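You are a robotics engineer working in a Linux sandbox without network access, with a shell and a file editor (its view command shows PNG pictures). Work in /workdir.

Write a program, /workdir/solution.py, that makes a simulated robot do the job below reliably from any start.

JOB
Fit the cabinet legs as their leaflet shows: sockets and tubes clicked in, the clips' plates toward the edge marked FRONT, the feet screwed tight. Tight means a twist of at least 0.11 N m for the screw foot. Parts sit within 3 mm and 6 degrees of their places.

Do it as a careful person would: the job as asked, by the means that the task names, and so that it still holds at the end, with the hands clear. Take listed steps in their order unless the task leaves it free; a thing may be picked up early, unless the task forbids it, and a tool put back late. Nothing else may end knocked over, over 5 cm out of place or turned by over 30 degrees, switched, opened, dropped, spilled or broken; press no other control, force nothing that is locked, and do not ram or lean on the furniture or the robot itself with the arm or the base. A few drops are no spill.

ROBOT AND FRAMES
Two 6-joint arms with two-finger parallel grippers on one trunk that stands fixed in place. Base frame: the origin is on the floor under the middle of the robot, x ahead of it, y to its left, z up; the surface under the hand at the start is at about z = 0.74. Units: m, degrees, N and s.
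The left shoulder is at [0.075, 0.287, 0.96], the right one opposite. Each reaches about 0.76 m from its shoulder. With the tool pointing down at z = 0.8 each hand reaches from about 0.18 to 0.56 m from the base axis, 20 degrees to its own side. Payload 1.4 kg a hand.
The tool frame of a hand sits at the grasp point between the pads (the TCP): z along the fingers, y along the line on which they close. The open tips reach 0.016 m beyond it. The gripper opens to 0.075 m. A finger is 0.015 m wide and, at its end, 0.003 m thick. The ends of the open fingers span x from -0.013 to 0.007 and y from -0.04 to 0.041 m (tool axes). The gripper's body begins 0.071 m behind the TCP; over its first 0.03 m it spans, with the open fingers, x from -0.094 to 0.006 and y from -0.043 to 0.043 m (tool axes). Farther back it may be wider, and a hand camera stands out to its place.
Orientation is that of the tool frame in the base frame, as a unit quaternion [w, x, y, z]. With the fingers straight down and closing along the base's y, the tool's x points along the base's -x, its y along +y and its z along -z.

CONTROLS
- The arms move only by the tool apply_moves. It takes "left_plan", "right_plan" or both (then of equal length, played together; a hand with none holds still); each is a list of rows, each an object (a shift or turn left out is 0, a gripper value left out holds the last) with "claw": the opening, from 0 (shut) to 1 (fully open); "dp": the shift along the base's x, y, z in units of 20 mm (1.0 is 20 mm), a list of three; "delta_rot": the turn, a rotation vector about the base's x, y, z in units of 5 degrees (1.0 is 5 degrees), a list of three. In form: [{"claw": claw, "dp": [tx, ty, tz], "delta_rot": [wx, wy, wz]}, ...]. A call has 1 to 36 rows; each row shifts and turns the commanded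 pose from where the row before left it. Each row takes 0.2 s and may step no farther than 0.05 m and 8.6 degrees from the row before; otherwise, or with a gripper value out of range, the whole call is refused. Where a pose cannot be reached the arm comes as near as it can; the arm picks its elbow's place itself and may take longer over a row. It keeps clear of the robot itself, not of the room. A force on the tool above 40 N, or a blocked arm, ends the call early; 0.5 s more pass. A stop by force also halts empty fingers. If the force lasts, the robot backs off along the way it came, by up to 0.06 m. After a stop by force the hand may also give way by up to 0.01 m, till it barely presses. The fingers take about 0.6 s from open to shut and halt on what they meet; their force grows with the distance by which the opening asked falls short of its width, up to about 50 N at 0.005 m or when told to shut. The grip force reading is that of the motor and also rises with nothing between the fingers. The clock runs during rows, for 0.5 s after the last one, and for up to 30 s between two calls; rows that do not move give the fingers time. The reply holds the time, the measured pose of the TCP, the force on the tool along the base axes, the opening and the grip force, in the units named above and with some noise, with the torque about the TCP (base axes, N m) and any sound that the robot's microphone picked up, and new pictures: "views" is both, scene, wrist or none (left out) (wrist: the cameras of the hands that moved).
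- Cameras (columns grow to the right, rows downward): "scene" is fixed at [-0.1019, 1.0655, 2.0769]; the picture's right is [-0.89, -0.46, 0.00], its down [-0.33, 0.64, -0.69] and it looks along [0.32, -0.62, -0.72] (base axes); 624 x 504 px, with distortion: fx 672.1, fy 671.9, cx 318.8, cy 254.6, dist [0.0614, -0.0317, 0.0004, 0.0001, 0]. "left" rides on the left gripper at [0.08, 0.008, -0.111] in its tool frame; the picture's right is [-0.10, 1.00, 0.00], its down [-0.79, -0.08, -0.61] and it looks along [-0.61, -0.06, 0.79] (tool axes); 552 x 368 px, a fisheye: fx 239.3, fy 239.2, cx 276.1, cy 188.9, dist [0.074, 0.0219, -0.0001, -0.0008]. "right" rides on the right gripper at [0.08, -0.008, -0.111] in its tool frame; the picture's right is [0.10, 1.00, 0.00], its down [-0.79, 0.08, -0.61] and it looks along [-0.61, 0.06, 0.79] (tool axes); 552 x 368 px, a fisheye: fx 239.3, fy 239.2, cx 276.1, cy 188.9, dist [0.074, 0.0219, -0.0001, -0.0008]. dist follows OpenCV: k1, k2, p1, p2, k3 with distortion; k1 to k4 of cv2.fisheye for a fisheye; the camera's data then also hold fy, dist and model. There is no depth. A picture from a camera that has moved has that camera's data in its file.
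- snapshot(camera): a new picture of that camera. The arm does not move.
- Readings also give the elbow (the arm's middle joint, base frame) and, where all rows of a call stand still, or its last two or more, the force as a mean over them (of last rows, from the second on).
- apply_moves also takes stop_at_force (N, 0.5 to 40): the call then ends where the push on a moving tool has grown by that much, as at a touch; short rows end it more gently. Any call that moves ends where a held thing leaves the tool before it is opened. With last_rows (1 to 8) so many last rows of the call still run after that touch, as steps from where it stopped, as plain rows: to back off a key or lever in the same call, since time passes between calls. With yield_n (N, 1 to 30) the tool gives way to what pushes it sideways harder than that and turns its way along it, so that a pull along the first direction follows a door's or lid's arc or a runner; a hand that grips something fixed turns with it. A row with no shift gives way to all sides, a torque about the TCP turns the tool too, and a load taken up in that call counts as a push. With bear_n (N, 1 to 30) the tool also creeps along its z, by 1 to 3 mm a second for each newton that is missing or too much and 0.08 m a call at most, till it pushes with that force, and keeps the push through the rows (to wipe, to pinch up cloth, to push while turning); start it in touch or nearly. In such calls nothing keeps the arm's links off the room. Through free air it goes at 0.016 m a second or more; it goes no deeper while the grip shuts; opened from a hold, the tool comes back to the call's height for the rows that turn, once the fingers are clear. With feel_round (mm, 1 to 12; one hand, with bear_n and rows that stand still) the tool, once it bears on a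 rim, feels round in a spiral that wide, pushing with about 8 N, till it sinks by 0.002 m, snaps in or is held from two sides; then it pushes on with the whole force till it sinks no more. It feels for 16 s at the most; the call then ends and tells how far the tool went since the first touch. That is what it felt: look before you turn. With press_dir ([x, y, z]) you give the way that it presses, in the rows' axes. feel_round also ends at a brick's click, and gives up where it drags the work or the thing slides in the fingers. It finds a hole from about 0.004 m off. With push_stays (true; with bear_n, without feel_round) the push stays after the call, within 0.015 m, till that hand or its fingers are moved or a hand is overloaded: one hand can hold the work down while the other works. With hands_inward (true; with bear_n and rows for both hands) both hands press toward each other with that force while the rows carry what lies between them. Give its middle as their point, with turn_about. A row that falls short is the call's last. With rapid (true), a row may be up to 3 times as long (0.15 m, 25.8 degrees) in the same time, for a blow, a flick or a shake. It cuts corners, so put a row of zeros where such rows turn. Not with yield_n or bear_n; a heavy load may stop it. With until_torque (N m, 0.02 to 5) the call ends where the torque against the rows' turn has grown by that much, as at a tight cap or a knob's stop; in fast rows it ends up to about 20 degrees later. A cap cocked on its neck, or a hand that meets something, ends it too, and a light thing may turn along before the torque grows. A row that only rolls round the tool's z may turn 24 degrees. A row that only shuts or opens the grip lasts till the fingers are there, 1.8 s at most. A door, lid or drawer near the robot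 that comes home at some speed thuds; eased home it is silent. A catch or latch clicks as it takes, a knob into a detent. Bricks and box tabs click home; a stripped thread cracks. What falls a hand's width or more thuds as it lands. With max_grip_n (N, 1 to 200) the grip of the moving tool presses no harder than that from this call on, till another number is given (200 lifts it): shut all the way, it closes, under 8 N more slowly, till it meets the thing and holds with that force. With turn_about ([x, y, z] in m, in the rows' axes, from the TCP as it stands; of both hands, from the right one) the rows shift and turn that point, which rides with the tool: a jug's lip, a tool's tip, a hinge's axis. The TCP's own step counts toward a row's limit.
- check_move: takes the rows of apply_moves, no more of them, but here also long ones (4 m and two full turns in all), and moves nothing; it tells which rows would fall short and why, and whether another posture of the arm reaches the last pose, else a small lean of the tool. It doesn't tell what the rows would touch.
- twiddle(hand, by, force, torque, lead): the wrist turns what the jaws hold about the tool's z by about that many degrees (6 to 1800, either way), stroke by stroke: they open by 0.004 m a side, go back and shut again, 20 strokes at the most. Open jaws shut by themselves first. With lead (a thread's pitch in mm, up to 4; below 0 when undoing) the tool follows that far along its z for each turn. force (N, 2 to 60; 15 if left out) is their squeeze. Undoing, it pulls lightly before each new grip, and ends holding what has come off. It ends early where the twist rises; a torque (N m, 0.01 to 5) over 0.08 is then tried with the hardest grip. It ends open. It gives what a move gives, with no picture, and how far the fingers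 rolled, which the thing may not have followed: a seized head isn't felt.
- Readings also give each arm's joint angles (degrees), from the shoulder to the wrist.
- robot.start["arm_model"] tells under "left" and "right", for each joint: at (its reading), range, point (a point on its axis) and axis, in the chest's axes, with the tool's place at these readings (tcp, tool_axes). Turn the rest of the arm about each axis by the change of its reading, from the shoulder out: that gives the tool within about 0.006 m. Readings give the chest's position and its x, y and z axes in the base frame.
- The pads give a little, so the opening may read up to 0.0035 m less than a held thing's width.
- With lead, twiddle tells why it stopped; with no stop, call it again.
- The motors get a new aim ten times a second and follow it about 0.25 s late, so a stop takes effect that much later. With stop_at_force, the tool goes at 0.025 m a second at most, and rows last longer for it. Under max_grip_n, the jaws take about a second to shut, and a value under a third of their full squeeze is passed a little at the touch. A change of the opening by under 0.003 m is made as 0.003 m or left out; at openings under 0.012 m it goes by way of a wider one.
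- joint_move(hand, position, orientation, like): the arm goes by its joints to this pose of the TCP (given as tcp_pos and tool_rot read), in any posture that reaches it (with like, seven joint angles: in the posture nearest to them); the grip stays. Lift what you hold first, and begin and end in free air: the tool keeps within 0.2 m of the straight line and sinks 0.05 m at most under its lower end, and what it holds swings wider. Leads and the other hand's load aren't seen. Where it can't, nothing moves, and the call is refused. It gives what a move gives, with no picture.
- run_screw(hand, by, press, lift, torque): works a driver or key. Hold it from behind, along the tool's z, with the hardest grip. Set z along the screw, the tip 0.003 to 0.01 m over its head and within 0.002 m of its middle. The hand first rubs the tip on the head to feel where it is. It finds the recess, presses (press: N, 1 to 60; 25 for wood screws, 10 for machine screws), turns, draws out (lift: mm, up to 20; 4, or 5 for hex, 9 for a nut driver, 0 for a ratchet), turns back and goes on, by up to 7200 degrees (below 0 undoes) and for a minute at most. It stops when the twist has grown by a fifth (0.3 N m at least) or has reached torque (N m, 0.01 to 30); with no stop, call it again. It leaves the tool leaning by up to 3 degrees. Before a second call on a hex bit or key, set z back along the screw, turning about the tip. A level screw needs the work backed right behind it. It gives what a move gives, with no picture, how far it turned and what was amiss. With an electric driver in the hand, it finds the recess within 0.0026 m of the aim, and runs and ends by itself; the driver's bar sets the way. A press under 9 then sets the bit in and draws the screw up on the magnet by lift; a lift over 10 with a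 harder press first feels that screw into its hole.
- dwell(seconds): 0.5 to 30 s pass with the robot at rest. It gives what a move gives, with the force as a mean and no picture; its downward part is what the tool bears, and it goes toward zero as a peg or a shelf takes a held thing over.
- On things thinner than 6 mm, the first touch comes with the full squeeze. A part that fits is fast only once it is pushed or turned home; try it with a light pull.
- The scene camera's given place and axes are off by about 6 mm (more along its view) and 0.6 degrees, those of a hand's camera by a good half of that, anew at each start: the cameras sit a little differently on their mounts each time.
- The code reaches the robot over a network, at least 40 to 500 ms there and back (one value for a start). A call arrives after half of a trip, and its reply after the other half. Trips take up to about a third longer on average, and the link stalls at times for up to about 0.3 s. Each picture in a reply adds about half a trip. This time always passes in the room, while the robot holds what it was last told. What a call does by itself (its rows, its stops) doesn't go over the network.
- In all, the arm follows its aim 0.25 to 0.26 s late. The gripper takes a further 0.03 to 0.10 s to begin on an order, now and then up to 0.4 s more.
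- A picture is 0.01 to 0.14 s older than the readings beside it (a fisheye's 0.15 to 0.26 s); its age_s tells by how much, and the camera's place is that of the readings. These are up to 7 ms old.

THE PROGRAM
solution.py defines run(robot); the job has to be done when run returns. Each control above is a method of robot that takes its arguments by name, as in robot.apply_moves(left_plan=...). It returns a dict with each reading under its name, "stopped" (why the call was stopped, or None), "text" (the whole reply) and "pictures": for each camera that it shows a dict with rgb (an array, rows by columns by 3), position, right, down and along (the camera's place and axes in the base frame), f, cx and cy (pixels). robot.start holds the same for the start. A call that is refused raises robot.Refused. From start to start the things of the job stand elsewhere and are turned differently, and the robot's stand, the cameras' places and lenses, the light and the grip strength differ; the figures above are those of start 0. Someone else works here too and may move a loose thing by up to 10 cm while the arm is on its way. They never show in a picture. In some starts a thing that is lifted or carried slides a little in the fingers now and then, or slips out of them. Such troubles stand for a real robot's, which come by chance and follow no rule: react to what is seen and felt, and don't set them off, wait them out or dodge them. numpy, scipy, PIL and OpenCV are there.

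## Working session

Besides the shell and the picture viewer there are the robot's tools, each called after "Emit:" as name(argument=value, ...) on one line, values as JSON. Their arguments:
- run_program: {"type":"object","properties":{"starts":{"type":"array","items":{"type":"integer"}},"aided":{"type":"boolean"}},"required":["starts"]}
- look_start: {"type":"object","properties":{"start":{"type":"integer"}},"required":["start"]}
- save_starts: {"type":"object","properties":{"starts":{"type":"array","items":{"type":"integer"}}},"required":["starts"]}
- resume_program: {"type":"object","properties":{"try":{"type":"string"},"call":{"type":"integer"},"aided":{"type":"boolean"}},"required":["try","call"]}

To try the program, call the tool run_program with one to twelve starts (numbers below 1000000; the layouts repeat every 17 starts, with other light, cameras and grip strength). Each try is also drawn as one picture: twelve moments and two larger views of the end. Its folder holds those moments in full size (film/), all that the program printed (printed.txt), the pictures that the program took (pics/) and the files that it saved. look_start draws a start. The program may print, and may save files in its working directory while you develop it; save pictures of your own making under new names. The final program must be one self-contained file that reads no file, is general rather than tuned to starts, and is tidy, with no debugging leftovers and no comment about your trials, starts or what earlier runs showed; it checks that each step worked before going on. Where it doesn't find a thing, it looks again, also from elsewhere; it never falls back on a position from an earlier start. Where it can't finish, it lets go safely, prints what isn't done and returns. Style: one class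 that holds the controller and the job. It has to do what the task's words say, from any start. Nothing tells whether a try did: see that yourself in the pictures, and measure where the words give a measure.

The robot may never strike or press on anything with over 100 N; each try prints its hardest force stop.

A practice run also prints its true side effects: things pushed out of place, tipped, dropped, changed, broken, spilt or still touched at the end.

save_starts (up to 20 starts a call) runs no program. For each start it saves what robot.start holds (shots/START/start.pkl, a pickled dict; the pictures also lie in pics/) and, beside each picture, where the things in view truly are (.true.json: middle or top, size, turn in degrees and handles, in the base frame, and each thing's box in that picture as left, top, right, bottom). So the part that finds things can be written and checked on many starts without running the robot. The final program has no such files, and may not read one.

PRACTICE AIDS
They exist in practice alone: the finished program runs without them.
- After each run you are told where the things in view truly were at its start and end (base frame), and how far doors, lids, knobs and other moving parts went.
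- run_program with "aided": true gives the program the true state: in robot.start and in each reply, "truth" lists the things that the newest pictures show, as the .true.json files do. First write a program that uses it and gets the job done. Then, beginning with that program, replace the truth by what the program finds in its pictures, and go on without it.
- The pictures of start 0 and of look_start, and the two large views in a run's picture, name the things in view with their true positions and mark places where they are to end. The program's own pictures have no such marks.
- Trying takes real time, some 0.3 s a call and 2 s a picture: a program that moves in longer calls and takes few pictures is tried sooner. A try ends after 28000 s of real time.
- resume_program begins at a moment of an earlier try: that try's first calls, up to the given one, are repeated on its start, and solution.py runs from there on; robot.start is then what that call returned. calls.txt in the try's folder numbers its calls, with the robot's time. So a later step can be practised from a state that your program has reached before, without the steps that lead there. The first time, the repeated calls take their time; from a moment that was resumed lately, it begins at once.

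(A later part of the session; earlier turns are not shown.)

```bash
cd /workdir && cat src/c1_motion.py
```

```text
from src.model import *


class LegFitter:
    """The controller and the job."""

    def __init__(self, robot):
        self.robot = robot
        self.reply = robot.start
        self.random = np.random.default_rng(0)
        self.heard = ""

        # The arms.
        self.errors = {hand: ERROR_MEAN.copy() for hand in HANDS}
        self.play = {hand: np.zeros(6) for hand in HANDS}  # at which end of its play each joint lies
        self.aim = {hand: self.reading(hand) for hand in HANDS}  # the commanded pose
        self.joints = {hand: backward(hand, self.aim[hand]) for hand in HANDS}
        self.lead = {hand: np.zeros(6) for hand in HANDS}  # how far the aim runs ahead of each joint
        self.held = {hand: None for hand in HANDS}

        # The cameras.
        self.mounts = {hand: [] for hand in HANDS}
        self.lens = {}
        self.white = {}
        self.views = []

        # The work.
        self.table = None  # its outline
        self.panel = None  # its pose
        self.loose = []  # the things that lie about
        self.fitted = {}  # by kind and leg, the poses of parts in the panel's frame
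        self.leaning = {}  # likewise, how far they lean
        self.fast = set()  # likewise, those that have clicked in or are screwed tight
        self.unsure = set()  # legs that want another look
        self.doubtful = None  # a place that wants another look
        self.mishaps = {hand: [] for hand in HANDS}  # poses of the tool that have failed

        self.set_heights(np.where(MAP[..., 0] > 0.56, 1.05, 0.85))
        for hand in HANDS:
            self.look(hand, robot.start["pictures"][hand])

    # ------------------------------------------------------------ talking to the robot

    def call(self, name, **arguments):
        reply = getattr(self.robot, name)(**arguments)
        self.called(name, reply)  # DBG
        if "left_tcp_pos" in reply:
            self.reply = reply
            self.heard += " ".join(line for line in reply["text"].splitlines() if line.startswith("heard"))
            for hand in HANDS:
                q = backward(hand, self.reading(hand))
                if np.isfinite(q).all():
                    moved = (q - self.joints[hand]) / np.maximum(-ERROR_MEAN[6:12], 1e-3)
                    self.play[hand], self.joints[hand] = np.clip(self.play[hand] + moved, -1, 1), q
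        return reply

    def reading(self, hand):
        w, x, y, z = self.reply[hand + "_tool_rot"]
        return frame(self.reply[hand + "_tcp_pos"], Rotation.from_quat([x, y, z, w]).as_matrix())

    def tool(self, hand):
        """Where the tool truly is."""
        return true_tool(hand, self.joints[hand], self.play[hand], self.errors[hand])

    def gap(self, hand):
        return self.reply[hand + "_finger_gap"]

    def command_for(self, hand, tools, rounds=3):
        """What to command so that the tool truly gets to these poses."""
        commands = tools
        for _ in range(rounds):
            q = backward(hand, commands)
            step = inverse(true_tool(hand, q, self.play[hand], self.errors[hand])) @ tools
            commands = commands @ np.where(np.isfinite(step), step, np.eye(4))
        return commands

    def move(self, hand, plan, **options):
        """Plays rows; tells why they were stopped, if they were."""
        stopped = self.call("apply_moves", **{hand + "_plan": plan}, **options)["stopped"]
        if stopped:
            self.show(hand, "STOP")  # DBG
            self.aim[hand] = self.reading(hand)
        return stopped

    def follow(self, hand, commands, **options):
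        """Plays commanded poses; tells why they were stopped, if they were."""
        last, rows = self.aim[hand], []
        for command in commands:
            step = untwist(inverse(last) @ command)
            count = int(max(np.linalg.norm(step[:3]) / 0.045, np.linalg.norm(step[3:]) / (8.3 * DEG))) + 1
            rows += list(blend(last, command, np.arange(1, count + 1) / count))
            last = command
        for first in range(0, len(rows), 36):
            poses = [self.aim[hand]] + rows[first:first + 36]
            stopped = self.move(hand, [{"dp": ((b[:3, 3] - a[:3, 3]) / 0.02).tolist(),
                                        "delta_rot": (rotvec(b[:3, :3] @ a[:3, :3].T) / (5 * DEG)).tolist()}
                                       for a, b in zip(poses, poses[1:])], **options)
            if stopped:
                return stopped
            self.aim[hand] = poses[-1]
        return None

    def steer(self, hand, tools, push=0.0, **options):
        """Leads the tool through poses. The commands run ahead by the joints' friction, and bend the soft joints
        just so far that the tool, if it is held at these poses, pushes straight down with so many newtons."""
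        q = backward(hand, self.command_for(hand, tools))
        if not np.isfinite(q).all():
            return "out of reach"
        leads = [np.clip((backward(hand, self.aim[hand]) - self.joints[hand]) / DRAG, -1, 1)]
        for step in np.diff(q, axis=0, prepend=self.joints[hand][None]):
            leads.append(np.clip(np.nan_to_num(leads[-1]) + 8 * step / DRAG, -1, 1))
        links = link_frames(hand, q)
        levers = np.stack([(links[j][:, :3, :3] @ JOINT_AXES[j]
                            * np.cross(UP, links[6][:, :3, 3] - links[j][:, :3, 3])).sum(-1) for j in range(6)], -1)
        self.lead[hand] = DRAG * leads[-1]
        commands = list(forward(hand, q + DRAG * leads[1:] + push * levers / STIFFNESS))
        return self.follow(hand, commands + commands[-1:] * 2, **options)

    def glide(self, hand, goal, push=0.0, step=0.012):
        """A straight move of the tool."""
        start = self.tool(hand)
        way = untwist(inverse(start) @ goal)
        count = int(max(np.linalg.norm(way[:3]) / step, np.linalg.norm(way[3:]) / (5 * DEG))) + 1
        return self.steer(hand, blend(start, goal, np.arange(1, count + 1) / count), push)

    def trim(self, hand):
        """In free air, brings the aim as it is reckoned here into line with where the arm has come to rest."""
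        aim, rest = self.aim[hand], forward(hand, self.joints[hand] + self.lead[hand])
        self.aim[hand] = blend(aim, rest, 0.3 if np.linalg.norm(aim[:3, 3] - rest[:3, 3]) < 0.004 else 1.0)

    def settle(self, hand, goal, within=0.0005):
        """A straight move through free air, corrected till the tool rests at the goal."""
        self.glide(hand, goal)
        for _ in range(6):
            miss = np.linalg.norm((goal[:3, 3] - self.tool(hand)[:3, 3]) * [1, 1, 0.5])
            if not within < miss < 0.008:
                return
            self.trim(hand)
            self.glide(hand, goal)

    def grip(self, hand, force):
        self.move(hand, [{"claw": 0.0}], max_grip_n=force)

    def open(self, hand, gap=OPEN):
        self.held[hand] = None
        for _ in range(3):
            if not self.move(hand, [{"claw": min(gap / OPEN, 1.0)}]):
                break

    # ------------------------------------------------------------ keeping clear

    def set_heights(self, heights):
        """Takes the heights of all that is not part of the job, and works out the distances from it."""
        levels = MAP_CORNER[2] + CELL * np.arange(70)
        self.heights = heights  # DBG
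        self.field = CELL * (ndimage.distance_transform_edt(levels > heights[..., None]) - 0.5).astype(np.float32)

    def assembly(self, panel):
        """Kind and pose of the panel and of the parts that are fitted to it."""
        return [SimpleNamespace(kind="panel", pose=panel)] + [
            SimpleNamespace(kind=kind, pose=panel @ seat) for (kind, _), seat in self.fitted.items()]

    def things(self, but=None):
        """Everything of known shape that is not in a hand."""
        if self.panel is None:
            return []
        return self.assembly(self.panel) + [thing for thing in self.loose if thing is not but]

    def room(self, points, things):
        """How far points are from the table, the things and all else on it."""
        cells = np.moveaxis((points - MAP_CORNER) / CELL, -1, 0)
        room = np.minimum(ndimage.map_coordinates(self.field, cells, order=1, mode="nearest"), points[..., 2] - TABLE)
        for thing in things:
            local = apply(inverse(thing.pose), points)
            near = (local ** 2).sum(-1) < (np.linalg.norm(SURFACES[thing.kind], axis=1).max() + 0.07) ** 2
            if near.any():
                room[near] = np.minimum(room[near], distance(SOLIDS[thing.kind], local[near]))
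        return room

    def middle(self):
        """The middle of the work, sideways."""
        return -0.18 if self.panel is None else self.panel[1, 3]

    def bounds(self, hand):
        """Where an arm must not go: to the other arm, and into the room beside the work."""
        y, far = 1000 * self.middle(), 2000
        if hand == "left":
            return [box((-far, far), (-far, -310), (0, far)), box((150, far), (y + 580, far), (0, far))]
        return [box((-far, far), (y + 300, far), (0, far)), box((150, far), (-far, y - 680), (0, far))]

    def reach(self, hand, tools):
        """How far the joints stay from their ends at these poses."""
        reach = joint_margin(backward(hand, tools))
        near = reach > -12 * DEG
        reach[near] = joint_margin(backward(hand, self.command_for(hand, tools[near], 1)))
        return reach

    def clearance(self, hand, tools, gap, things=None, load=None):
        """The least room round the arm, and round its load, at each of these poses."""
        things = self.things() if things is None else things
        spheres = hand_spheres(gap)
        points, radii = apply(tools, spheres[:, :3]), spheres[:, 3]
        if load is not None:
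            points = np.concatenate([points, apply(tools @ load.grasp, SURFACES[load.kind])], 1)
            radii = np.pad(radii, (0, points.shape[1] - len(radii)))
        links = link_frames(hand, np.nan_to_num(backward(hand, tools)))
        shoulder, elbow, wrist = (links[j][:, None, :3, 3] for j in (1, 2, 3))
        upper = elbow - shoulder
        along = np.clip(((points - shoulder) * upper).sum(-1) / LINKS[2, 2] ** 2, 0, 1)[..., None]
        own = np.minimum(np.linalg.norm(points - shoulder - along * upper, axis=-1) - 0.039,
                         distance(ROBOT_STAND, points))
        forearm = elbow + np.linspace(0, 1, 5)[:, None] * (wrist - elbow)
        points, radii = np.concatenate([points, forearm], 1), np.append(radii, [0.045] * 5)
        room = np.minimum(self.room(points, things), distance(self.bounds(hand), points))
        room[:, :-5] = np.minimum(room[:, :-5], own)
        return (room - radii).min(1)

    def route(self, hand, goal):
        """Joint angles along a clear way to the goal, or None."""
        ends = np.array([backward(hand, self.aim[hand]), backward(hand, self.command_for(hand, goal))])
        if not np.isfinite(ends).all():
            return None

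        def room(q):
            return self.clearance(hand, true_tool(hand, q, 0, self.errors[hand]), self.gap(hand), load=self.held[hand])

        def between(a, b):
            count = int(np.abs((b - a) * [1, 1, 1, 0.6, 0.6, 0.3]).max() / (2 * DEG)) + 2
            return a + np.linspace(0, 1, count)[:, None] * (b - a)

        def clear(i, j):
            q = between(nodes[i], nodes[j])
            gone = np.linalg.norm(forward(hand, q)[:, None, :3, 3] - forward(hand, ends)[:, :3, 3], axis=-1)
            return (room(q) > np.minimum(0.016, (at_ends - 0.002 + 0.2 * gone).min(1))).all()

        at_ends, nodes = room(ends), ends
        if clear(0, 1):
            return [between(*ends)]
        for spread, inward in ((0.3, 0.0), (1.0, 0.2), (0.5, 0.5), (2.0, 0.3)):
            share = np.clip(self.random.uniform(-0.5, 1.5, (90, 1)), 0, 1)
            tools = forward(hand, ends[0] + share * (ends[1] - ends[0]))
            tools[:, :2, 3] += self.random.uniform(0, inward, (90, 1)) * (ARM_BASE[hand] - tools[:, :3, 3])[:, :2]
            tools[:, :3, 3] += self.random.normal(0, 0.03 * spread, (90, 3))
            tools[:, 2, 3] += self.random.uniform(0, 0.13, 90)
            extra = backward(hand, tools @ twist(self.random.normal(0, 0.2 * spread, (90, 6)) * [0, 0, 0, 1, 1, 2]))
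            extra = extra[joint_margin(extra) > 3 * DEG]
            nodes = np.vstack([ends, extra[room(extra) > 0.022][:30]])
            cost, checked = np.linalg.norm((nodes[:, None] - nodes) * [1, 1, 1, 0.5, 0.5, 0.3], axis=-1) + 0.1, set()
            for _ in range(50):
                lengths, before = shortest_path(cost, indices=1, return_predecessors=True)
                if np.isinf(lengths[0]):
                    break
                way = [0]
                while way[-1] != 1:
                    way.append(before[way[-1]])
                for i, j in zip(way, way[1:]):
                    if (i, j) not in checked and not clear(i, j):
                        cost[i, j] = cost[j, i] = np.inf
                        break
                    checked.add((i, j))
                else:
                    return [between(nodes[i], nodes[j]) for i, j in zip(way, way[1:])]
        return None

    def travel(self, hand, goal):
        """Takes the tool to the goal by a clear way, with the other arm out of it; tells whether it got there."""
        self.park(HANDS[hand == "left"])
        return self.swing(hand, goal)

    def swing(self, hand, goal):
        stretches = self.route(hand, goal)
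        if stretches is None:
            self.log("no route", hand, goal[:3, 3])  # DBG
            return False
        q = np.vstack([q[::-2][::-1] for q in stretches])
        if self.steer(hand, true_tool(hand, q, self.play[hand], self.errors[hand])):
            return False
        self.trim(hand)
        return True

    def park(self, hand):
        y = np.clip(self.middle() + 0.43, 0.29, 0.42) if hand == "left" else -0.45
        goal = tool_pose([0.25, y, 1.0], np.arctan2(y - ARM_BASE[hand][1], 0.19), 0.1)
        return np.linalg.norm(self.tool(hand)[:3, 3] - goal[:3, 3]) < 0.03 or self.swing(hand, goal)
```

```bash
cd /workdir && cat src/c3_find.py; cat src/c4_plan.py
```

```text
from src.colour import *


class LegFitter:

    # ------------------------------------------------------------ finding things

    def worth(self, view, points):
        """How well a picture shows the points, and their pixels."""
        local = apply(inverse(view.pose).astype(points.dtype), points)
        pixels, far = project(view.lens, local), np.linalg.norm(local, axis=-1)
        steep = np.clip(4 * ((view.pose[2, 3] - points[..., 2]) / far - 0.3), 0, 1)
        return (sample(view.blind, pixels) < 0.5) * np.minimum(1, 0.3 / far) ** 2 * steep, pixels

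    def best_views(self, views, thing, count):
        points = apply(thing.pose, SURFACES[thing.kind][::3])
        worth = np.array([self.worth(view, points)[0].mean() for view in views])
        return [views[i] for i in np.argsort(-worth)[:count] if worth[i] > 0.1]

    def contour(self, view, thing, others, pegs=False):
        """Points of a thing's outline that a picture should show, the image's normals there, and which are rings."""
        camera, eye = inverse(view.pose), view.pose[:3, 3]
        solids = [box((-170.2, 170.2), (-118.3, 118.3), (-0.5, 0))] if thing.kind == "panel" else SOLIDS[thing.kind]
        step = 0.006 if thing.kind in ("panel", "block") else 0.0025
        points, along, away, inner = outline(solids, RINGS.get(thing.kind, []), apply(inverse(thing.pose), eye), step)
        keep = points[:, 2] > 0.0089 if thing.kind == "socket" and not pegs else np.full(len(points), True)
        keep &= points[:, 2] < 0.0089 if pegs else True
        points, along, away = (apply(thing.pose, p) for p in (points, points + 1e-4 * along, points + 0.002 * away))
        pixels, along_px, away_px = (project(view.lens, apply(camera, p)) for p in (points, along, away))
        normals = unit(along_px - pixels)[:, ::-1] * [1, -1]
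        normals *= np.sign(((away_px - pixels) * normals).sum(1))[:, None]
        keep &= sample(view.blind, pixels) < 0.5
        for other in others:
            if other is not thing and np.linalg.norm(other.pose[:2, 3] - thing.pose[:2, 3]) < 0.3:
                local = inverse(other.pose)
                hit = first_hit(SOLIDS[other.kind], apply(local, eye), (away - eye) @ local[:3, :3].T)
                keep &= hit > np.where((COLOUR[other.kind] == COLOUR[thing.kind]) & ~inner, 1e6, 0.995)
        return points[keep], normals[keep], inner[keep]

    def fit(self, things, views, spread, about=None, others=(), span=6, within=1.0, either=False):
        """The rigid move that best lays the things' outlines on the pictures' edges, and the share of them
        that then lie on an edge. The spread says how far it may shift and turn, in the given frame.
        Besides, all edges may lie a little in or out, and each of several pictures a little aside.
        With either, a thing may also be paler than its ground, as in its own shadow."""
        about = frame(things[0].pose[:3, 3]) if about is None else about
        spread = np.concatenate([spread, [0.25], np.full(2 * len(views), 0.8 * (len(views) > 1))]) + 1e-9
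        x, support, hessian = np.zeros(len(spread)), 0.0, np.diag(spread ** -2)
        for spans in ((span, span / 2 + 1), (3, 2, 2)):
            move = about @ twist(x[:6]) @ inverse(about)
            moved = [SimpleNamespace(kind=thing.kind, pose=move @ thing.pose) for thing in things]
            contours = [(i, COLOUR[thing.kind], *self.contour(view, thing, moved + list(others)))
                        for i, view in enumerate(views) for thing in moved]
            near = [np.linalg.norm(contour[2][:, :2] - about[:2, 3], axis=1) < within for contour in contours]
            contours = [(i, colour, *(a[k] for a in arrays)) for (i, colour, *arrays), k in zip(contours, near)
                        if k.sum() > 3]
            for width in spans if contours else ():
                moves = about @ twist(x[:6] + np.vstack([np.zeros(6), 1e-5 * np.eye(6)])) @ inverse(move @ about)
                hessian, gradient, met = np.diag(spread ** -2), -x / spread ** 2, []
                for i, colour, points, normals, inner in contours:
                    view, jacobian = views[i], np.zeros((len(points), len(x)))
                    pixels = project(view.lens, apply(inverse(view.pose) @ moves, points))
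                    jacobian[:, :6] = ((pixels[1:] - pixels[0]) * normals).sum(-1).T / 1e-5
                    jacobian[:, 6], jacobian[:, 7 + 2 * i:9 + 2 * i] = ~inner, normals
                    pixels = pixels[0] + (jacobian[:, 6:] @ x[6:])[:, None] * normals
                    offsets, strength = edge_offsets(view.edges[colour], pixels, normals, width, either)
                    if inner.any():
                        offsets[inner], strength[inner] = edge_offsets(view.edges["light"], pixels[inner],
                                                                       normals[inner], width)
                    strength = np.clip(strength / 0.25, 0, 1)
                    weight = strength ** 2 / (1 + (3 * offsets / width) ** 2) ** 2
                    hessian += jacobian.T @ (weight[:, None] * jacobian)
                    gradient += jacobian.T @ (weight * offsets)
                    met.append(strength * np.exp(-0.5 * (offsets / 0.7) ** 2))
                x = x + np.linalg.solve(hessian, gradient)
                support = np.concatenate(met).sum() / (sum(map(len, met)) + 10)
        self.fitted_by = x[:7], np.sqrt(np.diag(np.linalg.inv(hessian)))[:7]  # DBG
        return about @ twist(x[:6]) @ inverse(about), support

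    def match(self, thing, views, spread, about=None, either=False):
        """Moves a thing to where the pictures show it, if need be from some way off; tells how well it fits there."""
        others = self.things(but=thing)
        move, support = self.fit([thing], views, spread, about, others, 5, either=either)
        if support < 0.55:
            move, support = max((move, support), self.fit([thing], views, 2.5 * np.array(spread), about, others, 14),
                                key=lambda result: result[1])
        if support > 0.3:
            thing.pose = move @ thing.pose
        return support

    def refine(self, thing, views, others=(), lean=0.03):
        """Fits a loose thing to the pictures that show it best; tells how well it fits."""
        views = self.best_views(views, thing, 8)
        middle = frame(apply(thing.pose, SURFACES[thing.kind].mean(0)))
        heading_counts = thing.kind in ("clip", "block") or abs(thing.pose[2, 2]) < 0.95
        move, support = self.fit([thing], views, [0.005, 0.005, 0.001, lean, lean, 0.15 * heading_counts], middle,
                                 [other for other in others if other is not thing])
        thing.pose, thing.support = move @ thing.pose, support * min(1.0, len(views) / 3)
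        return thing.support

    def votes(self, views):
        """For each point, the share of the pictures that show each colour there, and the pictures' weight."""
        total, weight = np.zeros(SPACE.shape[:-1] + (len(COLOURS),), np.float32), np.zeros(SPACE.shape[:-1], np.float32)
        for view in views:
            near = self.worth(view, SPACE[:, :, 0])[0] + self.worth(view, SPACE[:, :, -1])[0] > 0.2
            worth, pixels = self.worth(view, SPACE[near])
            total[near] += worth[..., None] / 255 * sample(view.masks, pixels)
            weight[near] += worth
        return total / (weight[..., None] + 0.05), weight

    def map_table(self, votes, weight):
        """Works out the table's outline from where its colour shows at its height."""
        green = ndimage.binary_opening((votes[:, :, 0, -1] > 0.6) & (weight[:, :, 0] > 0.5), iterations=2)
        self.table = ConvexHull(MAP[green][:, :2]).equations

    def on_table(self, points):
        """How far inside the table's outline points lie."""
        return -(points[..., :2] @ self.table[:, :2].T + self.table[:, 2]).max(-1)

    def proposals(self, kind, votes):
        """Poses in which a thing's shape matches the votes for its colour, the best first."""
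        filled = np.clip((votes[..., COLOURS.index(COLOUR[kind])] - 0.45) / 0.45, 0, 1)
        filled *= self.on_table(SPACE[:, :, :1]) > -0.005
        half = int(np.ptp(SURFACES[kind], axis=0).max() * 0.75 / CELL) + 3
        cells = CELL * (np.moveaxis(np.mgrid[-half:half + 1, -half:half + 1, :SPACE.shape[2]], 0, -1) + UP / 2)
        over = distance(SOLIDS["panel"], apply(inverse(self.panel), SPACE[:, :, 1])) < 0
        filled[over] = np.pad(filled[over][:, 3:-1] * 0.4 + filled[over][:, 4:] * 0.6, ((0, 0), (0, 4)))
        found = []
        for rest, count in RESTS[kind]:
            poses, scores = turn(z=np.arange(count) * 2 * np.pi / count) @ rest, []
            for pose in poses:
                depth = distance(SOLIDS[kind], apply(inverse(pose), cells))
                inside, shell = depth < 0, (depth > 0.004) & (depth < 0.011)
                kernel = (inside / inside.sum() - 0.8 * shell / shell.sum()).astype(np.float32)
                scores.append(sum(cv2.filter2D(filled[:, :, z], -1, kernel[:, :, z])
                                  for z in np.flatnonzero(kernel.any((0, 1)))))
            scores = np.array(scores)
            peaks = scores == ndimage.maximum_filter(scores, (max(count // 3, 1), 7, 7), mode="wrap")
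            for i, a, b in np.argwhere(peaks & (scores > 0.45)):
                place = shift(*MAP[a, b, :2], PANEL_TOP if over[a, b] else TABLE)
                found.append(SimpleNamespace(kind=kind, pose=place @ poses[i], score=scores[i, a, b]))
        return sorted(found, key=lambda thing: -thing.score)

    def overlap(self, a, b):
        """Whether two things would lie in each other."""
        if np.linalg.norm(a.pose[:3, 3] - b.pose[:3, 3]) > 0.25:
            return False
        if {a.kind, b.kind} == {"foot", "block"}:
            foot, block = (a, b) if a.kind == "foot" else (b, a)
            return distance(SOLIDS["block"], apply(inverse(block.pose) @ foot.pose, [0, 0, 0.031])) < 0
        return any(distance(SOLIDS[p.kind], apply(inverse(p.pose) @ q.pose, CORES[q.kind])).min() < -0.003
                   for p, q in ((a, b), (b, a)))

    def missing(self, kind):
        present = self.things() + [load for load in self.held.values() if load]
        return COUNTS[kind] - sum(thing.kind == kind for thing in present)

    def find_things(self, views, votes):
        """Adds the missing things that the pictures show to the loose ones."""
        def fits_in(thing):
            return self.missing(thing.kind) and not any(self.overlap(thing, other) for other in self.things())

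        old = len(self.loose)
        for kinds in (["block"], ORDER):
            found = [thing for kind in filter(self.missing, kinds)
                     for thing in list(filter(fits_in, self.proposals(kind, votes)))[:120]]
            for least in (0.55, 0.4):
                found = [thing for thing in found if fits_in(thing) and self.refine(thing, views, self.things()) > 0.25]
                for thing in sorted(found, key=lambda thing: -thing.support):
                    if thing.support > least and fits_in(thing):
                        self.loose.append(thing)
        for thing in self.loose[old:]:
            self.refine(thing, views, self.things(), lean=0.06)
            if thing.kind == "socket":
                self.find_pegs(thing, self.best_views(views, thing, 20), self.things())

    def find_pegs(self, socket, views, others, trust=0.0):
        """Turns a socket about its axis to where the pictures show its pegs, or leaves it if they show
        them less plainly than it is trusted."""
        turns, scores = np.arange(-45, 45, 1.5) * DEG, []
        for angle in turns:
            trial, met = SimpleNamespace(kind="socket", pose=socket.pose @ turn(z=angle)), [np.zeros(5)]
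            for view in views:
                points, normals, _ = self.contour(view, trial, [other for other in others if other is not socket], True)
                if len(points):
                    offsets, strength = edge_offsets(view.edges["grey"], self.worth(view, points)[1], normals, 2)
                    met.append(np.clip(strength / 0.25, 0, 1) * np.exp(-0.5 * offsets ** 2))
            scores.append(np.concatenate(met).mean())
        scores = ndimage.gaussian_filter1d(scores, 1.0, mode="wrap")
        self.peg_scores = scores  # DBG
        socket.pose = socket.pose @ turn(z=turns[np.argmax(scores + trust * np.exp(-0.5 * (turns / (7 * DEG)) ** 2))])

    def map_heights(self, votes, weight):
        """Maps the pale things that are not part of the job, and all that the pictures have not shown to be free."""
        white, green = votes[..., COLOURS.index("white")], votes[..., COLOURS.index("green")]
        known = np.any([distance(SOLIDS[thing.kind], apply(inverse(thing.pose), SPACE[:, :, :10:3])).min(2)
                        < (0.012 if thing.kind in PARTS else 0.025) for thing in self.things()], axis=0)
        unknown = ~known & (self.on_table(MAP) > 0.01)
        tops = (((white > 0.55) & (green < 0.2) & (weight > 0.8))[:, :, :13] * np.arange(1, 14)).max(2) * unknown
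        labels, _ = ndimage.label(ndimage.binary_closing(tops > 0, iterations=2))
        large = (labels > 0) & (np.bincount(labels.ravel())[labels] > 14)
        heights = TABLE + large * (CELL * ndimage.maximum_filter(tops, 7) + 0.018)
        hidden = ((green[:, :, 0] < 0.3) & unknown) | (weight[:, :, 0] < 0.2)
        hidden = ndimage.binary_opening(np.pad(hidden, 8, "edge"), np.ones((13, 13)))[8:-8, 8:-8]
        heights[hidden] = np.where(MAP[hidden][:, 0] > self.panel[0, 3] + 0.12, 1.05, 0.83)
        self.set_heights(heights)

    def track_panel(self, views, others=()):
        """Follows the loose panel, with what is fitted to it; gives its pose as the pictures show it, or None."""
        panel = self.panel
        for span in (9, 4):
            move, support = self.fit(self.assembly(panel), views, [0.008, 0.008, 0.002, 0.007, 0.007, 0.04],
                                     others=self.loose + list(others), span=span)
            panel = move @ panel
        self.log("panel", round(support, 2), (untwist(inverse(self.panel) @ panel) * [1e3, 1e3, 1e3, 57, 57, 57]).round(1))  # DBG
        if support < 0.4:
            return None
        self.panel = shift(*panel[:2, 3], PANEL_TOP) @ turn(z=heading(panel))
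        return panel

    def regain_panel(self, views, votes):
        """Finds the panel by its colour after it has been moved; tells whether it did."""
        white = (votes[:, :, 3, COLOURS.index("white")] > 0.5).astype(np.float32)
        cells = CELL * np.moveaxis(np.mgrid[-45:46, -45:46, -1:0], 0, -1)[:, :, 0]
        before, guesses = self.panel, []
        far = np.linalg.norm(MAP - before[:3, 3], axis=-1)
        for yaw in heading(before) + np.arange(-88, 89, 2) * DEG:
            depth = distance(SOLIDS["panel"], apply(turn(z=-yaw), cells))
            scores = cv2.filter2D(white, -1, (depth <= 0) * 1.0 - (depth > 0) * (depth < 0.015)) * (far < 0.25)
            place = MAP.reshape(-1, 3)[(scores - 200 * far).argmax()]
            guesses.append((scores.max() - 20 * abs(yaw - heading(before)), shift(*place[:2], PANEL_TOP) @ turn(z=yaw)))
        for _, self.panel in sorted(guesses, key=lambda guess: -guess[0])[:5]:
            if self.track_panel(views) is not None:
                return True
        self.panel = before
        return False

    def notice(self, view):
        """Gives up the loose things in whose place a picture shows the bare table."""
        for thing in list(self.loose):
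            middle = SURFACES[thing.kind].mean(0)
            worth, pixels = self.worth(view, apply(thing.pose, CORES[thing.kind] * 0.8 + 0.2 * middle))
            colours = dict(zip(COLOURS, worth / 255 @ sample(view.masks, pixels) / (worth.sum() + 1e-6)))
            if worth.mean() > 0.5 and colours[COLOUR[thing.kind]] < 0.15 and colours["green"] > 0.7:
                self.log("gone", thing.kind, thing.pose[:3, 3], colours)  # DBG
                self.forget(thing)

    def forget(self, thing):
        self.loose = [other for other in self.loose if other is not thing]
        self.doubtful = thing.pose[:3, 3]

    def search(self):
        """Looks over the table, first where something was lost, till all things are placed again."""
        place, self.doubtful, views = self.doubtful, None, []
        for radius, count in ((0.17, 6), (0.3, 5), (1.0, 9)):
            ground = MAP[::6, ::6].reshape(-1, 3)
            ground = ground[(self.on_table(ground) > 0) & (np.linalg.norm(ground - place, axis=1) < radius)
                            & (np.abs(ground[:, 1] - self.middle()) < 0.55) & (ground[:, 0] < 0.74)]
            for hand in [HANDS[int(place[1] < -0.02)]] if radius < 0.2 else HANDS:
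                near = ground[np.linalg.norm(ground - ARM_BASE[hand], axis=1) < 0.72]
                views += self.look_around(hand, near, count, views) if len(near) else []
            votes, _ = self.votes(views)
            if (self.best_views(views, self.things()[0], 1) and self.track_panel(views) is None
                    and not self.regain_panel(views, votes) and radius < 1):
                continue
            for thing in list(self.loose):
                trial = SimpleNamespace(kind=thing.kind, pose=thing.pose)
                if len(self.best_views(views, thing, 3)) == 3:
                    if self.refine(trial, views, self.things(but=thing)) > 0.4:
                        thing.pose = trial.pose
                    else:
                        self.forget(thing)
            self.find_things(views, votes)
            self.doubtful = None
            self.log("search", radius, len(views), {kind: self.missing(kind) for kind in COUNTS})  # DBG
            if not any(map(self.missing, ORDER)):
                return
from src.colour import *


class LegFitter:

    # ------------------------------------------------------------ planning grasps

    def seat(self, kind, leg):
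        """A part's place in the panel's frame."""
        return shift(*LEGS[leg], PARTS[kind].seat)

    def screened(self, hand, tools):
        """Whether the robot's stand comes between the hand's camera and its work at these poses."""
        work, eye = tools[..., None, :3, 3], apply(tools, self.mount(hand)[None, :3, 3]) + RISE * UP
        along = np.linspace(0.3, 1, 10)
        return (distance(ROBOT_STAND, work + along[:, None] * (eye - work)) < 0.045 - 0.035 * along).any(-1)

    def obscured(self, hand, tools, things):
        """The same for the things on the table."""
        work, eye = tools[:, None, :3, 3], apply(tools, self.mount(hand)[None, :3, 3])
        return (self.room(work + np.linspace(0.5, 0.95, 5)[:, None] * (eye - work), things) < 0.012).any(1)

    def strain(self, hand, tools, gap, things, rise=RISE):
        """How awkward it is to work at each pose and to rise from it; inf where that cannot be done.
        Plans keep a margin that a hand may use up once it has its part, and shun poses that have failed."""
        cost, margin = np.full(len(tools), np.inf), 0.3 if self.held[hand] else 1.0
        reach = np.minimum(self.reach(hand, tools), self.reach(hand, shift(z=rise) @ tools))
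        able = np.flatnonzero((reach > margin * 3 * DEG) & (tools[:, 2, 2] < -0.4))
        if len(able):
            able = able[self.clearance(hand, tools[able], gap, things) > margin * 0.0015]
        if len(able):
            room = self.clearance(hand, shift(z=0.007) @ tools[able], gap, things)
            cost[able] = ((np.maximum(0.012 - room, 0) / 0.005) ** 2
                          + (np.maximum(12 * DEG - reach[able], 0) / 0.1) ** 2
                          + 1 + tools[able, 2, 2] + 4 * self.screened(hand, tools[able])
                          + 2 * self.obscured(hand, tools[able], things))
        for pose in self.mishaps[hand]:
            cost += 1.5 * np.exp(-(((tools - pose)[:, :3] * [2, 2, 2, 25]) ** 2).sum((1, 2)))
        return cost

    def fitting_strain(self, hand, kind, leg, grasps, things, leans=None):
        """The same for fitting a part in each grasp."""
        part, tools = PARTS[kind], self.panel @ self.seat(kind, leg) @ grasps
        lean, (least, best, most) = np.arctan2(-tools[:, 2, 0], -tools[:, 2, 2]), np.multiply(leans or part.leans, DEG)
        cost, able = np.full(len(tools), np.inf), (lean > least) & (lean < most)
        cost[able] = self.strain(hand, tools[able], part.width + SLACK, things, part.entry + 0.022)
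        arm = link_frames(hand, np.nan_to_num(backward(hand, tools)))[3][:, :3, 3] - tools[:, :3, 3]
        slant = 1 - unit(arm)[:, 2]
        return cost + ((lean - best) / (22 * DEG)) ** 2 + 4 * slant + 150 * slant ** 2 * (kind != "foot")

    def family_strains(self, kind, strain):
        """For each hand and family of grasps, the least of what strain(hand, grasps) gives."""
        grasps, families = GRASPS[kind]
        least = np.full((2, families.max() + 1), np.inf)
        for row, hand in zip(least, HANDS):
            np.minimum.at(row, families, strain(hand, grasps))
        return least

    def stations(self, kind, count):
        """Free places where a part could be put down, for the other hand or for a new grasp."""
        places = self.random.uniform([0.22, self.middle() - 0.4, TABLE], [0.56, self.middle() + 0.35, TABLE], (600, 3))
        places[::2] = apply(self.panel, self.random.uniform([-0.075, -0.08, 0], [0.075, 0.08, 0], (300, 3)))
        ring = apply(turn(z=np.arange(8) * np.pi / 4), [[0.04, 0, 0.018], [0.02, 0, 0.018], [0.055, 0, 0.018]])
        room = self.room(places[:, None] + ring.reshape(-1, 3), self.things()).min(1)
        places = places[(room > 0.012) & (self.on_table(places) > 0.07)][:count]
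        rests = [rest for rest, _ in RESTS[kind] if apply(rest, SURFACES[kind])[:, 2].min() < 0.001]
        if all(thing.pose[2, 2] > 0.95 for thing in self.loose if thing.kind == kind):
            rests = rests[:1]
        return np.array([frame(place) @ turn(z=self.random.uniform(-np.pi, np.pi)) @ rests[i % 3 and i % len(rests)]
                         for i, place in enumerate(places)]).reshape(-1, 4, 4)

    def plan(self, kind, leg, count):
        """Chooses the part, hand and grasp that lead best to a leg's seat, by way of stations if need be."""
        (grasps, families), gap = GRASPS[kind], PARTS[kind].width + SLACK
        stations, things, best = self.stations(kind, count), self.things(), None
        handling = np.array([self.family_strains(kind, lambda hand, g: self.strain(hand, pose @ g, gap, things))
                             for pose in stations]).reshape(-1, 2, families.max() + 1)
        for thing in [thing for thing in self.loose if thing.kind == kind]:
            others = self.things(but=thing)
            fitting = self.family_strains(kind, lambda hand, g: self.fitting_strain(hand, kind, leg, g, others))
            holding = fitting
            for _ in range(4):
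                onward = (handling + holding).min((1, 2)) + np.where(stations[:, 2, 2] > 0.95, 2.0, 4.0)
                holding = np.minimum(fitting, (handling + onward[:, None, None]).min(0, initial=np.inf))
            for hand, later in zip(HANDS, holding):
                cost = self.strain(hand, thing.pose @ grasps, gap, others) + later[families]
                if cost.min() < (best.cost if best else np.inf):
                    best = SimpleNamespace(cost=cost.min(), thing=thing, hand=hand, grasp=grasps[cost.argmin()],
                                           stations=stations, onward=onward)
        return best

    def picking_strain(self, thing, pose):
        """How awkward the best grasp of a loose part would be if it lay in this pose."""
        tools, others = pose @ GRASPS[thing.kind][0], self.things(but=thing)
        return min(self.strain(hand, tools, PARTS[thing.kind].width + SLACK, others).min() for hand in HANDS)

    def plan_nudge(self, thing):
        """A hand and the two ends of a stroke of its shut fingers that pushes a part to a roomier place, or None."""
        points, others, best = apply(thing.pose, SURFACES[thing.kind]), self.things(but=thing), (np.inf, None)
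        middle, low = points.mean(0), points[:, 2].min() + 0.008
        points[:, 2], middle[2] = np.maximum(points[:, 2], low), low
        for angle, length in itertools.product(np.arange(24) * 15 * DEG, (0.015, 0.03, 0.05, 0.08)):
            way = rotation(angle * UP)[:, 0]
            swept = points + length * np.linspace(0.3, 1, 4)[:, None, None] * way
            if self.room(swept, others).min() < 0.002 or self.on_table(middle + length * way) < 0.04:
                continue
            inward = length * way[0] * np.sign(0.4 - middle[0])
            after = min(self.picking_strain(thing, shift(*length * way) @ thing.pose), 15 if inward > 0 else np.inf)
            after += self.random.random() - 60 * inward
            play = self.random.uniform(0.005, 0.02, (300, 1))
            starts = (frame(middle - way * (((middle - points) @ way).max() + play))
                      @ turn(*self.random.normal(0, 0.4, (2, 300))) @ turn(z=self.random.uniform(-3, 3, 300))
                      @ FINGERS_DOWN @ shift(z=-FINGER[0, 0]))
            ends = frame(way * (play + length)) @ starts
            for hand in HANDS if after < best[0] else ():
                cost = after + self.strain(hand, starts, 0, self.things()) + self.strain(hand, ends, 0, others)
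                if cost.min() < best[0]:
                    best = cost.min(), (hand, starts[cost.argmin()], ends[cost.argmin()])
        return best[1]

    def alike(self, kind):
        """The turns after which a part looks the same."""
        return turn(z=np.arange(PARTS[kind].symmetry) * 2 * np.pi / PARTS[kind].symmetry)

    def best_fitting(self, hand, leg):
        """The cost of fitting the held part as it is held, and the turn about its axis that is best for it."""
        load = self.held[hand]
        turns = self.alike(load.kind)
        cost = self.fitting_strain(hand, load.kind, leg, turns @ inverse(load.grasp), self.things())
        return cost.min(), turns[cost.argmin()]

    def best_stations(self, hand, stations, onwards):
        """Costs and poses for putting the held part down, the best first."""
        load = self.held[hand]
        turns, choices = self.alike(load.kind), []
        for pose, onward in zip(stations, np.minimum(onwards, 50)):
            cost = self.strain(hand, pose @ turns @ inverse(load.grasp), PARTS[load.kind].width + SLACK, self.things())
            if np.isfinite(cost.min()):
                choices.append((cost.min() + onward, pose @ turns[cost.argmin()]))
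        return sorted(choices, key=lambda choice: choice[0])

    def longest_stroke(self, leg):
        """The hand that can turn a foot farthest in one go, and the grasps that it passes through, clockwise."""
        part, best = PARTS["foot"], (0, None, None)
        others = [thing for thing in self.things() if thing.kind != "foot" or not self.at_leg(thing, leg)]
        for hand, lean in itertools.product(HANDS, np.arange(-10, 51, 10) * DEG):
            grasps = tool_pose(part.height * UP, -STROKE_STEP * np.arange(90), lean) @ shift(-0.001, 0, -part.beyond)
            strain = self.strain(hand, self.panel @ self.seat("foot", leg) @ grasps, part.width + SLACK, others, 0.05)
            for limit in (1.0, 2.5, 10.0):
                runs, _ = ndimage.label(strain < limit)
                run = np.flatnonzero(runs == 1 + np.bincount(runs, minlength=2)[1:].argmax())[:30]
                worth = (len(run) - 3) * np.cos(lean) ** 2 / limit
                if worth > best[0]:
                    best = worth, hand, grasps[run]
        return best[1:]

    def at_leg(self, thing, leg):
        return np.linalg.norm(apply(inverse(self.panel), thing.pose[:3, 3])[:2] - LEGS[leg]) < 0.01
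```

```bash
cd /workdir && cat dev.py; cat drv_full.py; cat solution.py; cat build.py; cat ed.py
```

```text
import sys,pickle,time;sys.path.insert(0,'/workdir')
from full import *
import full,traceback
np.set_printoptions(precision=4,suppress=True,linewidth=200)
full.wrap=wrap=lambda a,period=2*np.pi:(a+period/2)%period-period/2
class Dev(LegFitter):
    def __init__(s,robot):
        s.calls=0;s.now=robot.start.get('truth');s.truth0=s.now;s.t0=time.time();s.cpu0=time.process_time();LegFitter.__init__(s,robot)
    def log(s,*a):
        print('#%d %.0fs'%(s.calls,s.reply.get('time_s',0)),*a,file=open('dbg.txt','a') if s.robot is not None else sys.stdout)
    def called(s,name,r):
        s.calls+=1
        if 'truth' in r: s.now=r['truth']
    def looked(s,v):
        v.truth=s.now;v.call=s.calls
        s.__dict__.setdefault('record',[]).append(SimpleNamespace(call=s.calls,hand=v.hand,tool=v.tool,truth=s.now,q=v.q,play=v.play,gap=v.gap))
    def follow(s,h,commands,**o):
        a=(s.calls,h,s.joints[h].copy(),backward(h,s.aim[h]),backward(h,np.array(commands)),s.lead[h].copy())
        r=LegFitter.follow(s,h,commands,**o)
        s.__dict__.setdefault('moves',[]).append(a+(s.joints[h].copy(),r,[f.name for f in traceback.extract_stack()[-5:-1]]))
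        return r
    def show(s,h,tag=''):
        r=s.reply;std=('time_s','chest','left_','right_','left joints','right joints','truth')
        T=s.tool(h);e=s.reading(h)
        s.log(tag,h,(T[:3,3]*1000).round(1),'lag',((s.aim[h][:3,3]-e[:3,3])*1000).round(1),'F',r[h+'_force'],'T',r[h+'_torque'],'gap',r[h+'_finger_gap'],r[h+'_gripper_force'],[l[:150] for l in r['text'].split('\n') if not l.startswith(std)])
    def save(s,name='state'):
        d={k:v for k,v in s.__dict__.items() if k not in('robot','field')};keep=[]
        for v in s.views: keep.append({k:v.__dict__.pop(k) for k in list(v.__dict__) if k in('blind','edges','masks')})
        pickle.dump(d,open(name+'.pkl','wb'))
        for v,k in zip(s.views,keep): v.__dict__.update(k)
        s.log('saved',name,'cpu %.0f real %.0f'%(time.process_time()-s.cpu0,time.time()-s.t0))
    @classmethod
    def load(c,robot,path,views=False):
        s=c.__new__(c);s.__dict__.update(pickle.load(open(path,'rb')));s.robot=robot;s.set_heights(s.heights);s.__dict__.setdefault('doubtful',None);s.__dict__.setdefault('fast',set());s.__dict__.setdefault('mishaps',{h:[] for h in HANDS});s.__dict__.setdefault('leaning',{});s.__dict__.setdefault('unsure',set());s.__dict__.setdefault('lead',{h:np.zeros(6) for h in HANDS})
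        if getattr(s,'table',None) is not None and not views: s.views=[]
        if getattr(s,'white',None):
            for v in s.views: s.develop(v)
        s.t0=time.time();s.cpu0=time.process_time()
        return s
    def overlay(s,v,things,half=50,k=3,others=(),pegs=False,at=None):
        P=[project(v.lens,apply(inverse(v.pose),s.contour(v,t,list(things)+list(others),pg)[0])) for t in things for pg in((False,True) if pegs and t.kind=='socket' else (False,))]
        uv=np.vstack(P);c=project(v.lens,apply(inverse(v.pose),apply(things[0].pose,SURFACES[things[0].kind].mean(0)) if at is None else at)).round()
        im=cv2.getRectSubPix(v.rgb,(2*half+1,2*half+1),(float(c[0]),float(c[1])));im=(255*(im/255.)**.6).astype(np.uint8)
        im=cv2.resize(im,None,fx=k,fy=k,interpolation=cv2.INTER_CUBIC)[...,::-1].copy()
        for x,y in (uv-c+half+.5)*k-.5: cv2.circle(im,(int(round(x)),int(round(y))),1,(0,255,255),-1)
        return im
    def brief(s):
        x,sd=s.fitted_by;k=np.array([1e3,1e3,1e3,1/DEG,1/DEG,1/DEG,1])
        return ' '.join('%.1f'%a for a in x*k)+' | '+' '.join('%.1f'%a for a in sd*k)
    def keep(s,v,things,**k):
        import os
        if s.robot is None: return
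        os.makedirs('o',exist_ok=True);s.kept=getattr(s,'kept',0)+1
        cv2.imwrite('o/%03d_%d.png'%(s.calls,s.kept),s.overlay(v,things,**k))
    def state(s,h,seat,tag):
        r=s.reply;std=('time_s','chest','left_','right_','left joints','right joints','truth')
        P=s.tool(h)@s.held[h].grasp if s.held[h] else s.tool(h)
        s.log('  ',tag,((P[:3,3]-seat[:3,3])*1e3).round(1),(rotvec(P[:3,:3]@seat[:3,:3].T)/DEG).round(1),'lag',((s.aim[h][:3,3]-s.reading(h)[:3,3])*1000).round(1),'F',r[h+'_force'],'Tz',r[h+'_torque'][2],'gap',r[h+'_finger_gap'],[l[:130] for l in r['text'].split('\n') if not l.startswith(std)] or '')
    def change(s,a,b):
        return ' '.join('%.1f'%x for x in np.r_[(b-a)[:3,3]*1e3,rotvec(b[:3,:3]@a[:3,:3].T)/DEG])
    def mark(s,kind,leg):
        if s.robot is None: return
        import os;os.makedirs('st',exist_ok=True)
        d={k:v for k,v in s.__dict__.items() if k not in('robot','field','record','moves','views','truth0')};d['views']=[]
        d['reply']={k:v for k,v in s.reply.items() if k!='pictures'}
        pickle.dump(d,open('st/%04d_%s%d.pkl'%(s.calls,kind,leg),'wb'))
import sys,os;sys.path.insert(0,'/workdir')
from dev import *
def run(robot):
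    s=Dev(robot)
    try: s.run()
    finally: s.save()
import numpy as np
def run(robot):
    r=robot.start
    print({k:r[k] for k in r if k.startswith('right_') and 'joint' not in k and 'elbow' not in k})
    r=robot.snapshot(camera='right')
    print([(t['centre'],t['yaw'],t['tilt']) for t in r['truth'] if 'clip' in str(t.get('name')) ])
import glob,re,sys
def build(final):
    out=''
    for f in ['geo','shape','model','colour']:
        try: s=open(f'/workdir/src/{f}.py').read()
        except FileNotFoundError: continue
        out+=re.sub(r'^from src\.\w+ import \*\n','',s)
    for i,f in enumerate(sorted(glob.glob('/workdir/src/c[0-9]*.py'))):
        s=re.sub(r'^from src\.\w+ import \*\n','',open(f).read())
        out+=s if i==0 else s.split('class LegFitter:\n',1)[1]
    if final: out=''.join(l for l in out.splitlines(True) if not l.rstrip().endswith('# DBG'))
    return out
open('/workdir/full.py','w').write(build(False))
if 'final' in sys.argv: open('/workdir/solution.py','w').write(build(True))
def sub(f,a,b,n=1):
    f='/workdir/'+f;s=open(f).read(); assert s.count(a)>=1,(f,a); assert n==0 or s.count(a)==1,(f,a,s.count(a)); open(f,'w').write(s.replace(a,b))
def between(f,a,b,new):
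    f='/workdir/'+f;s=open(f).read(); i=s.index(a); j=s.index(b,i+1) if b else len(s); open(f,'w').write(s[:i]+new+s[j:])
```

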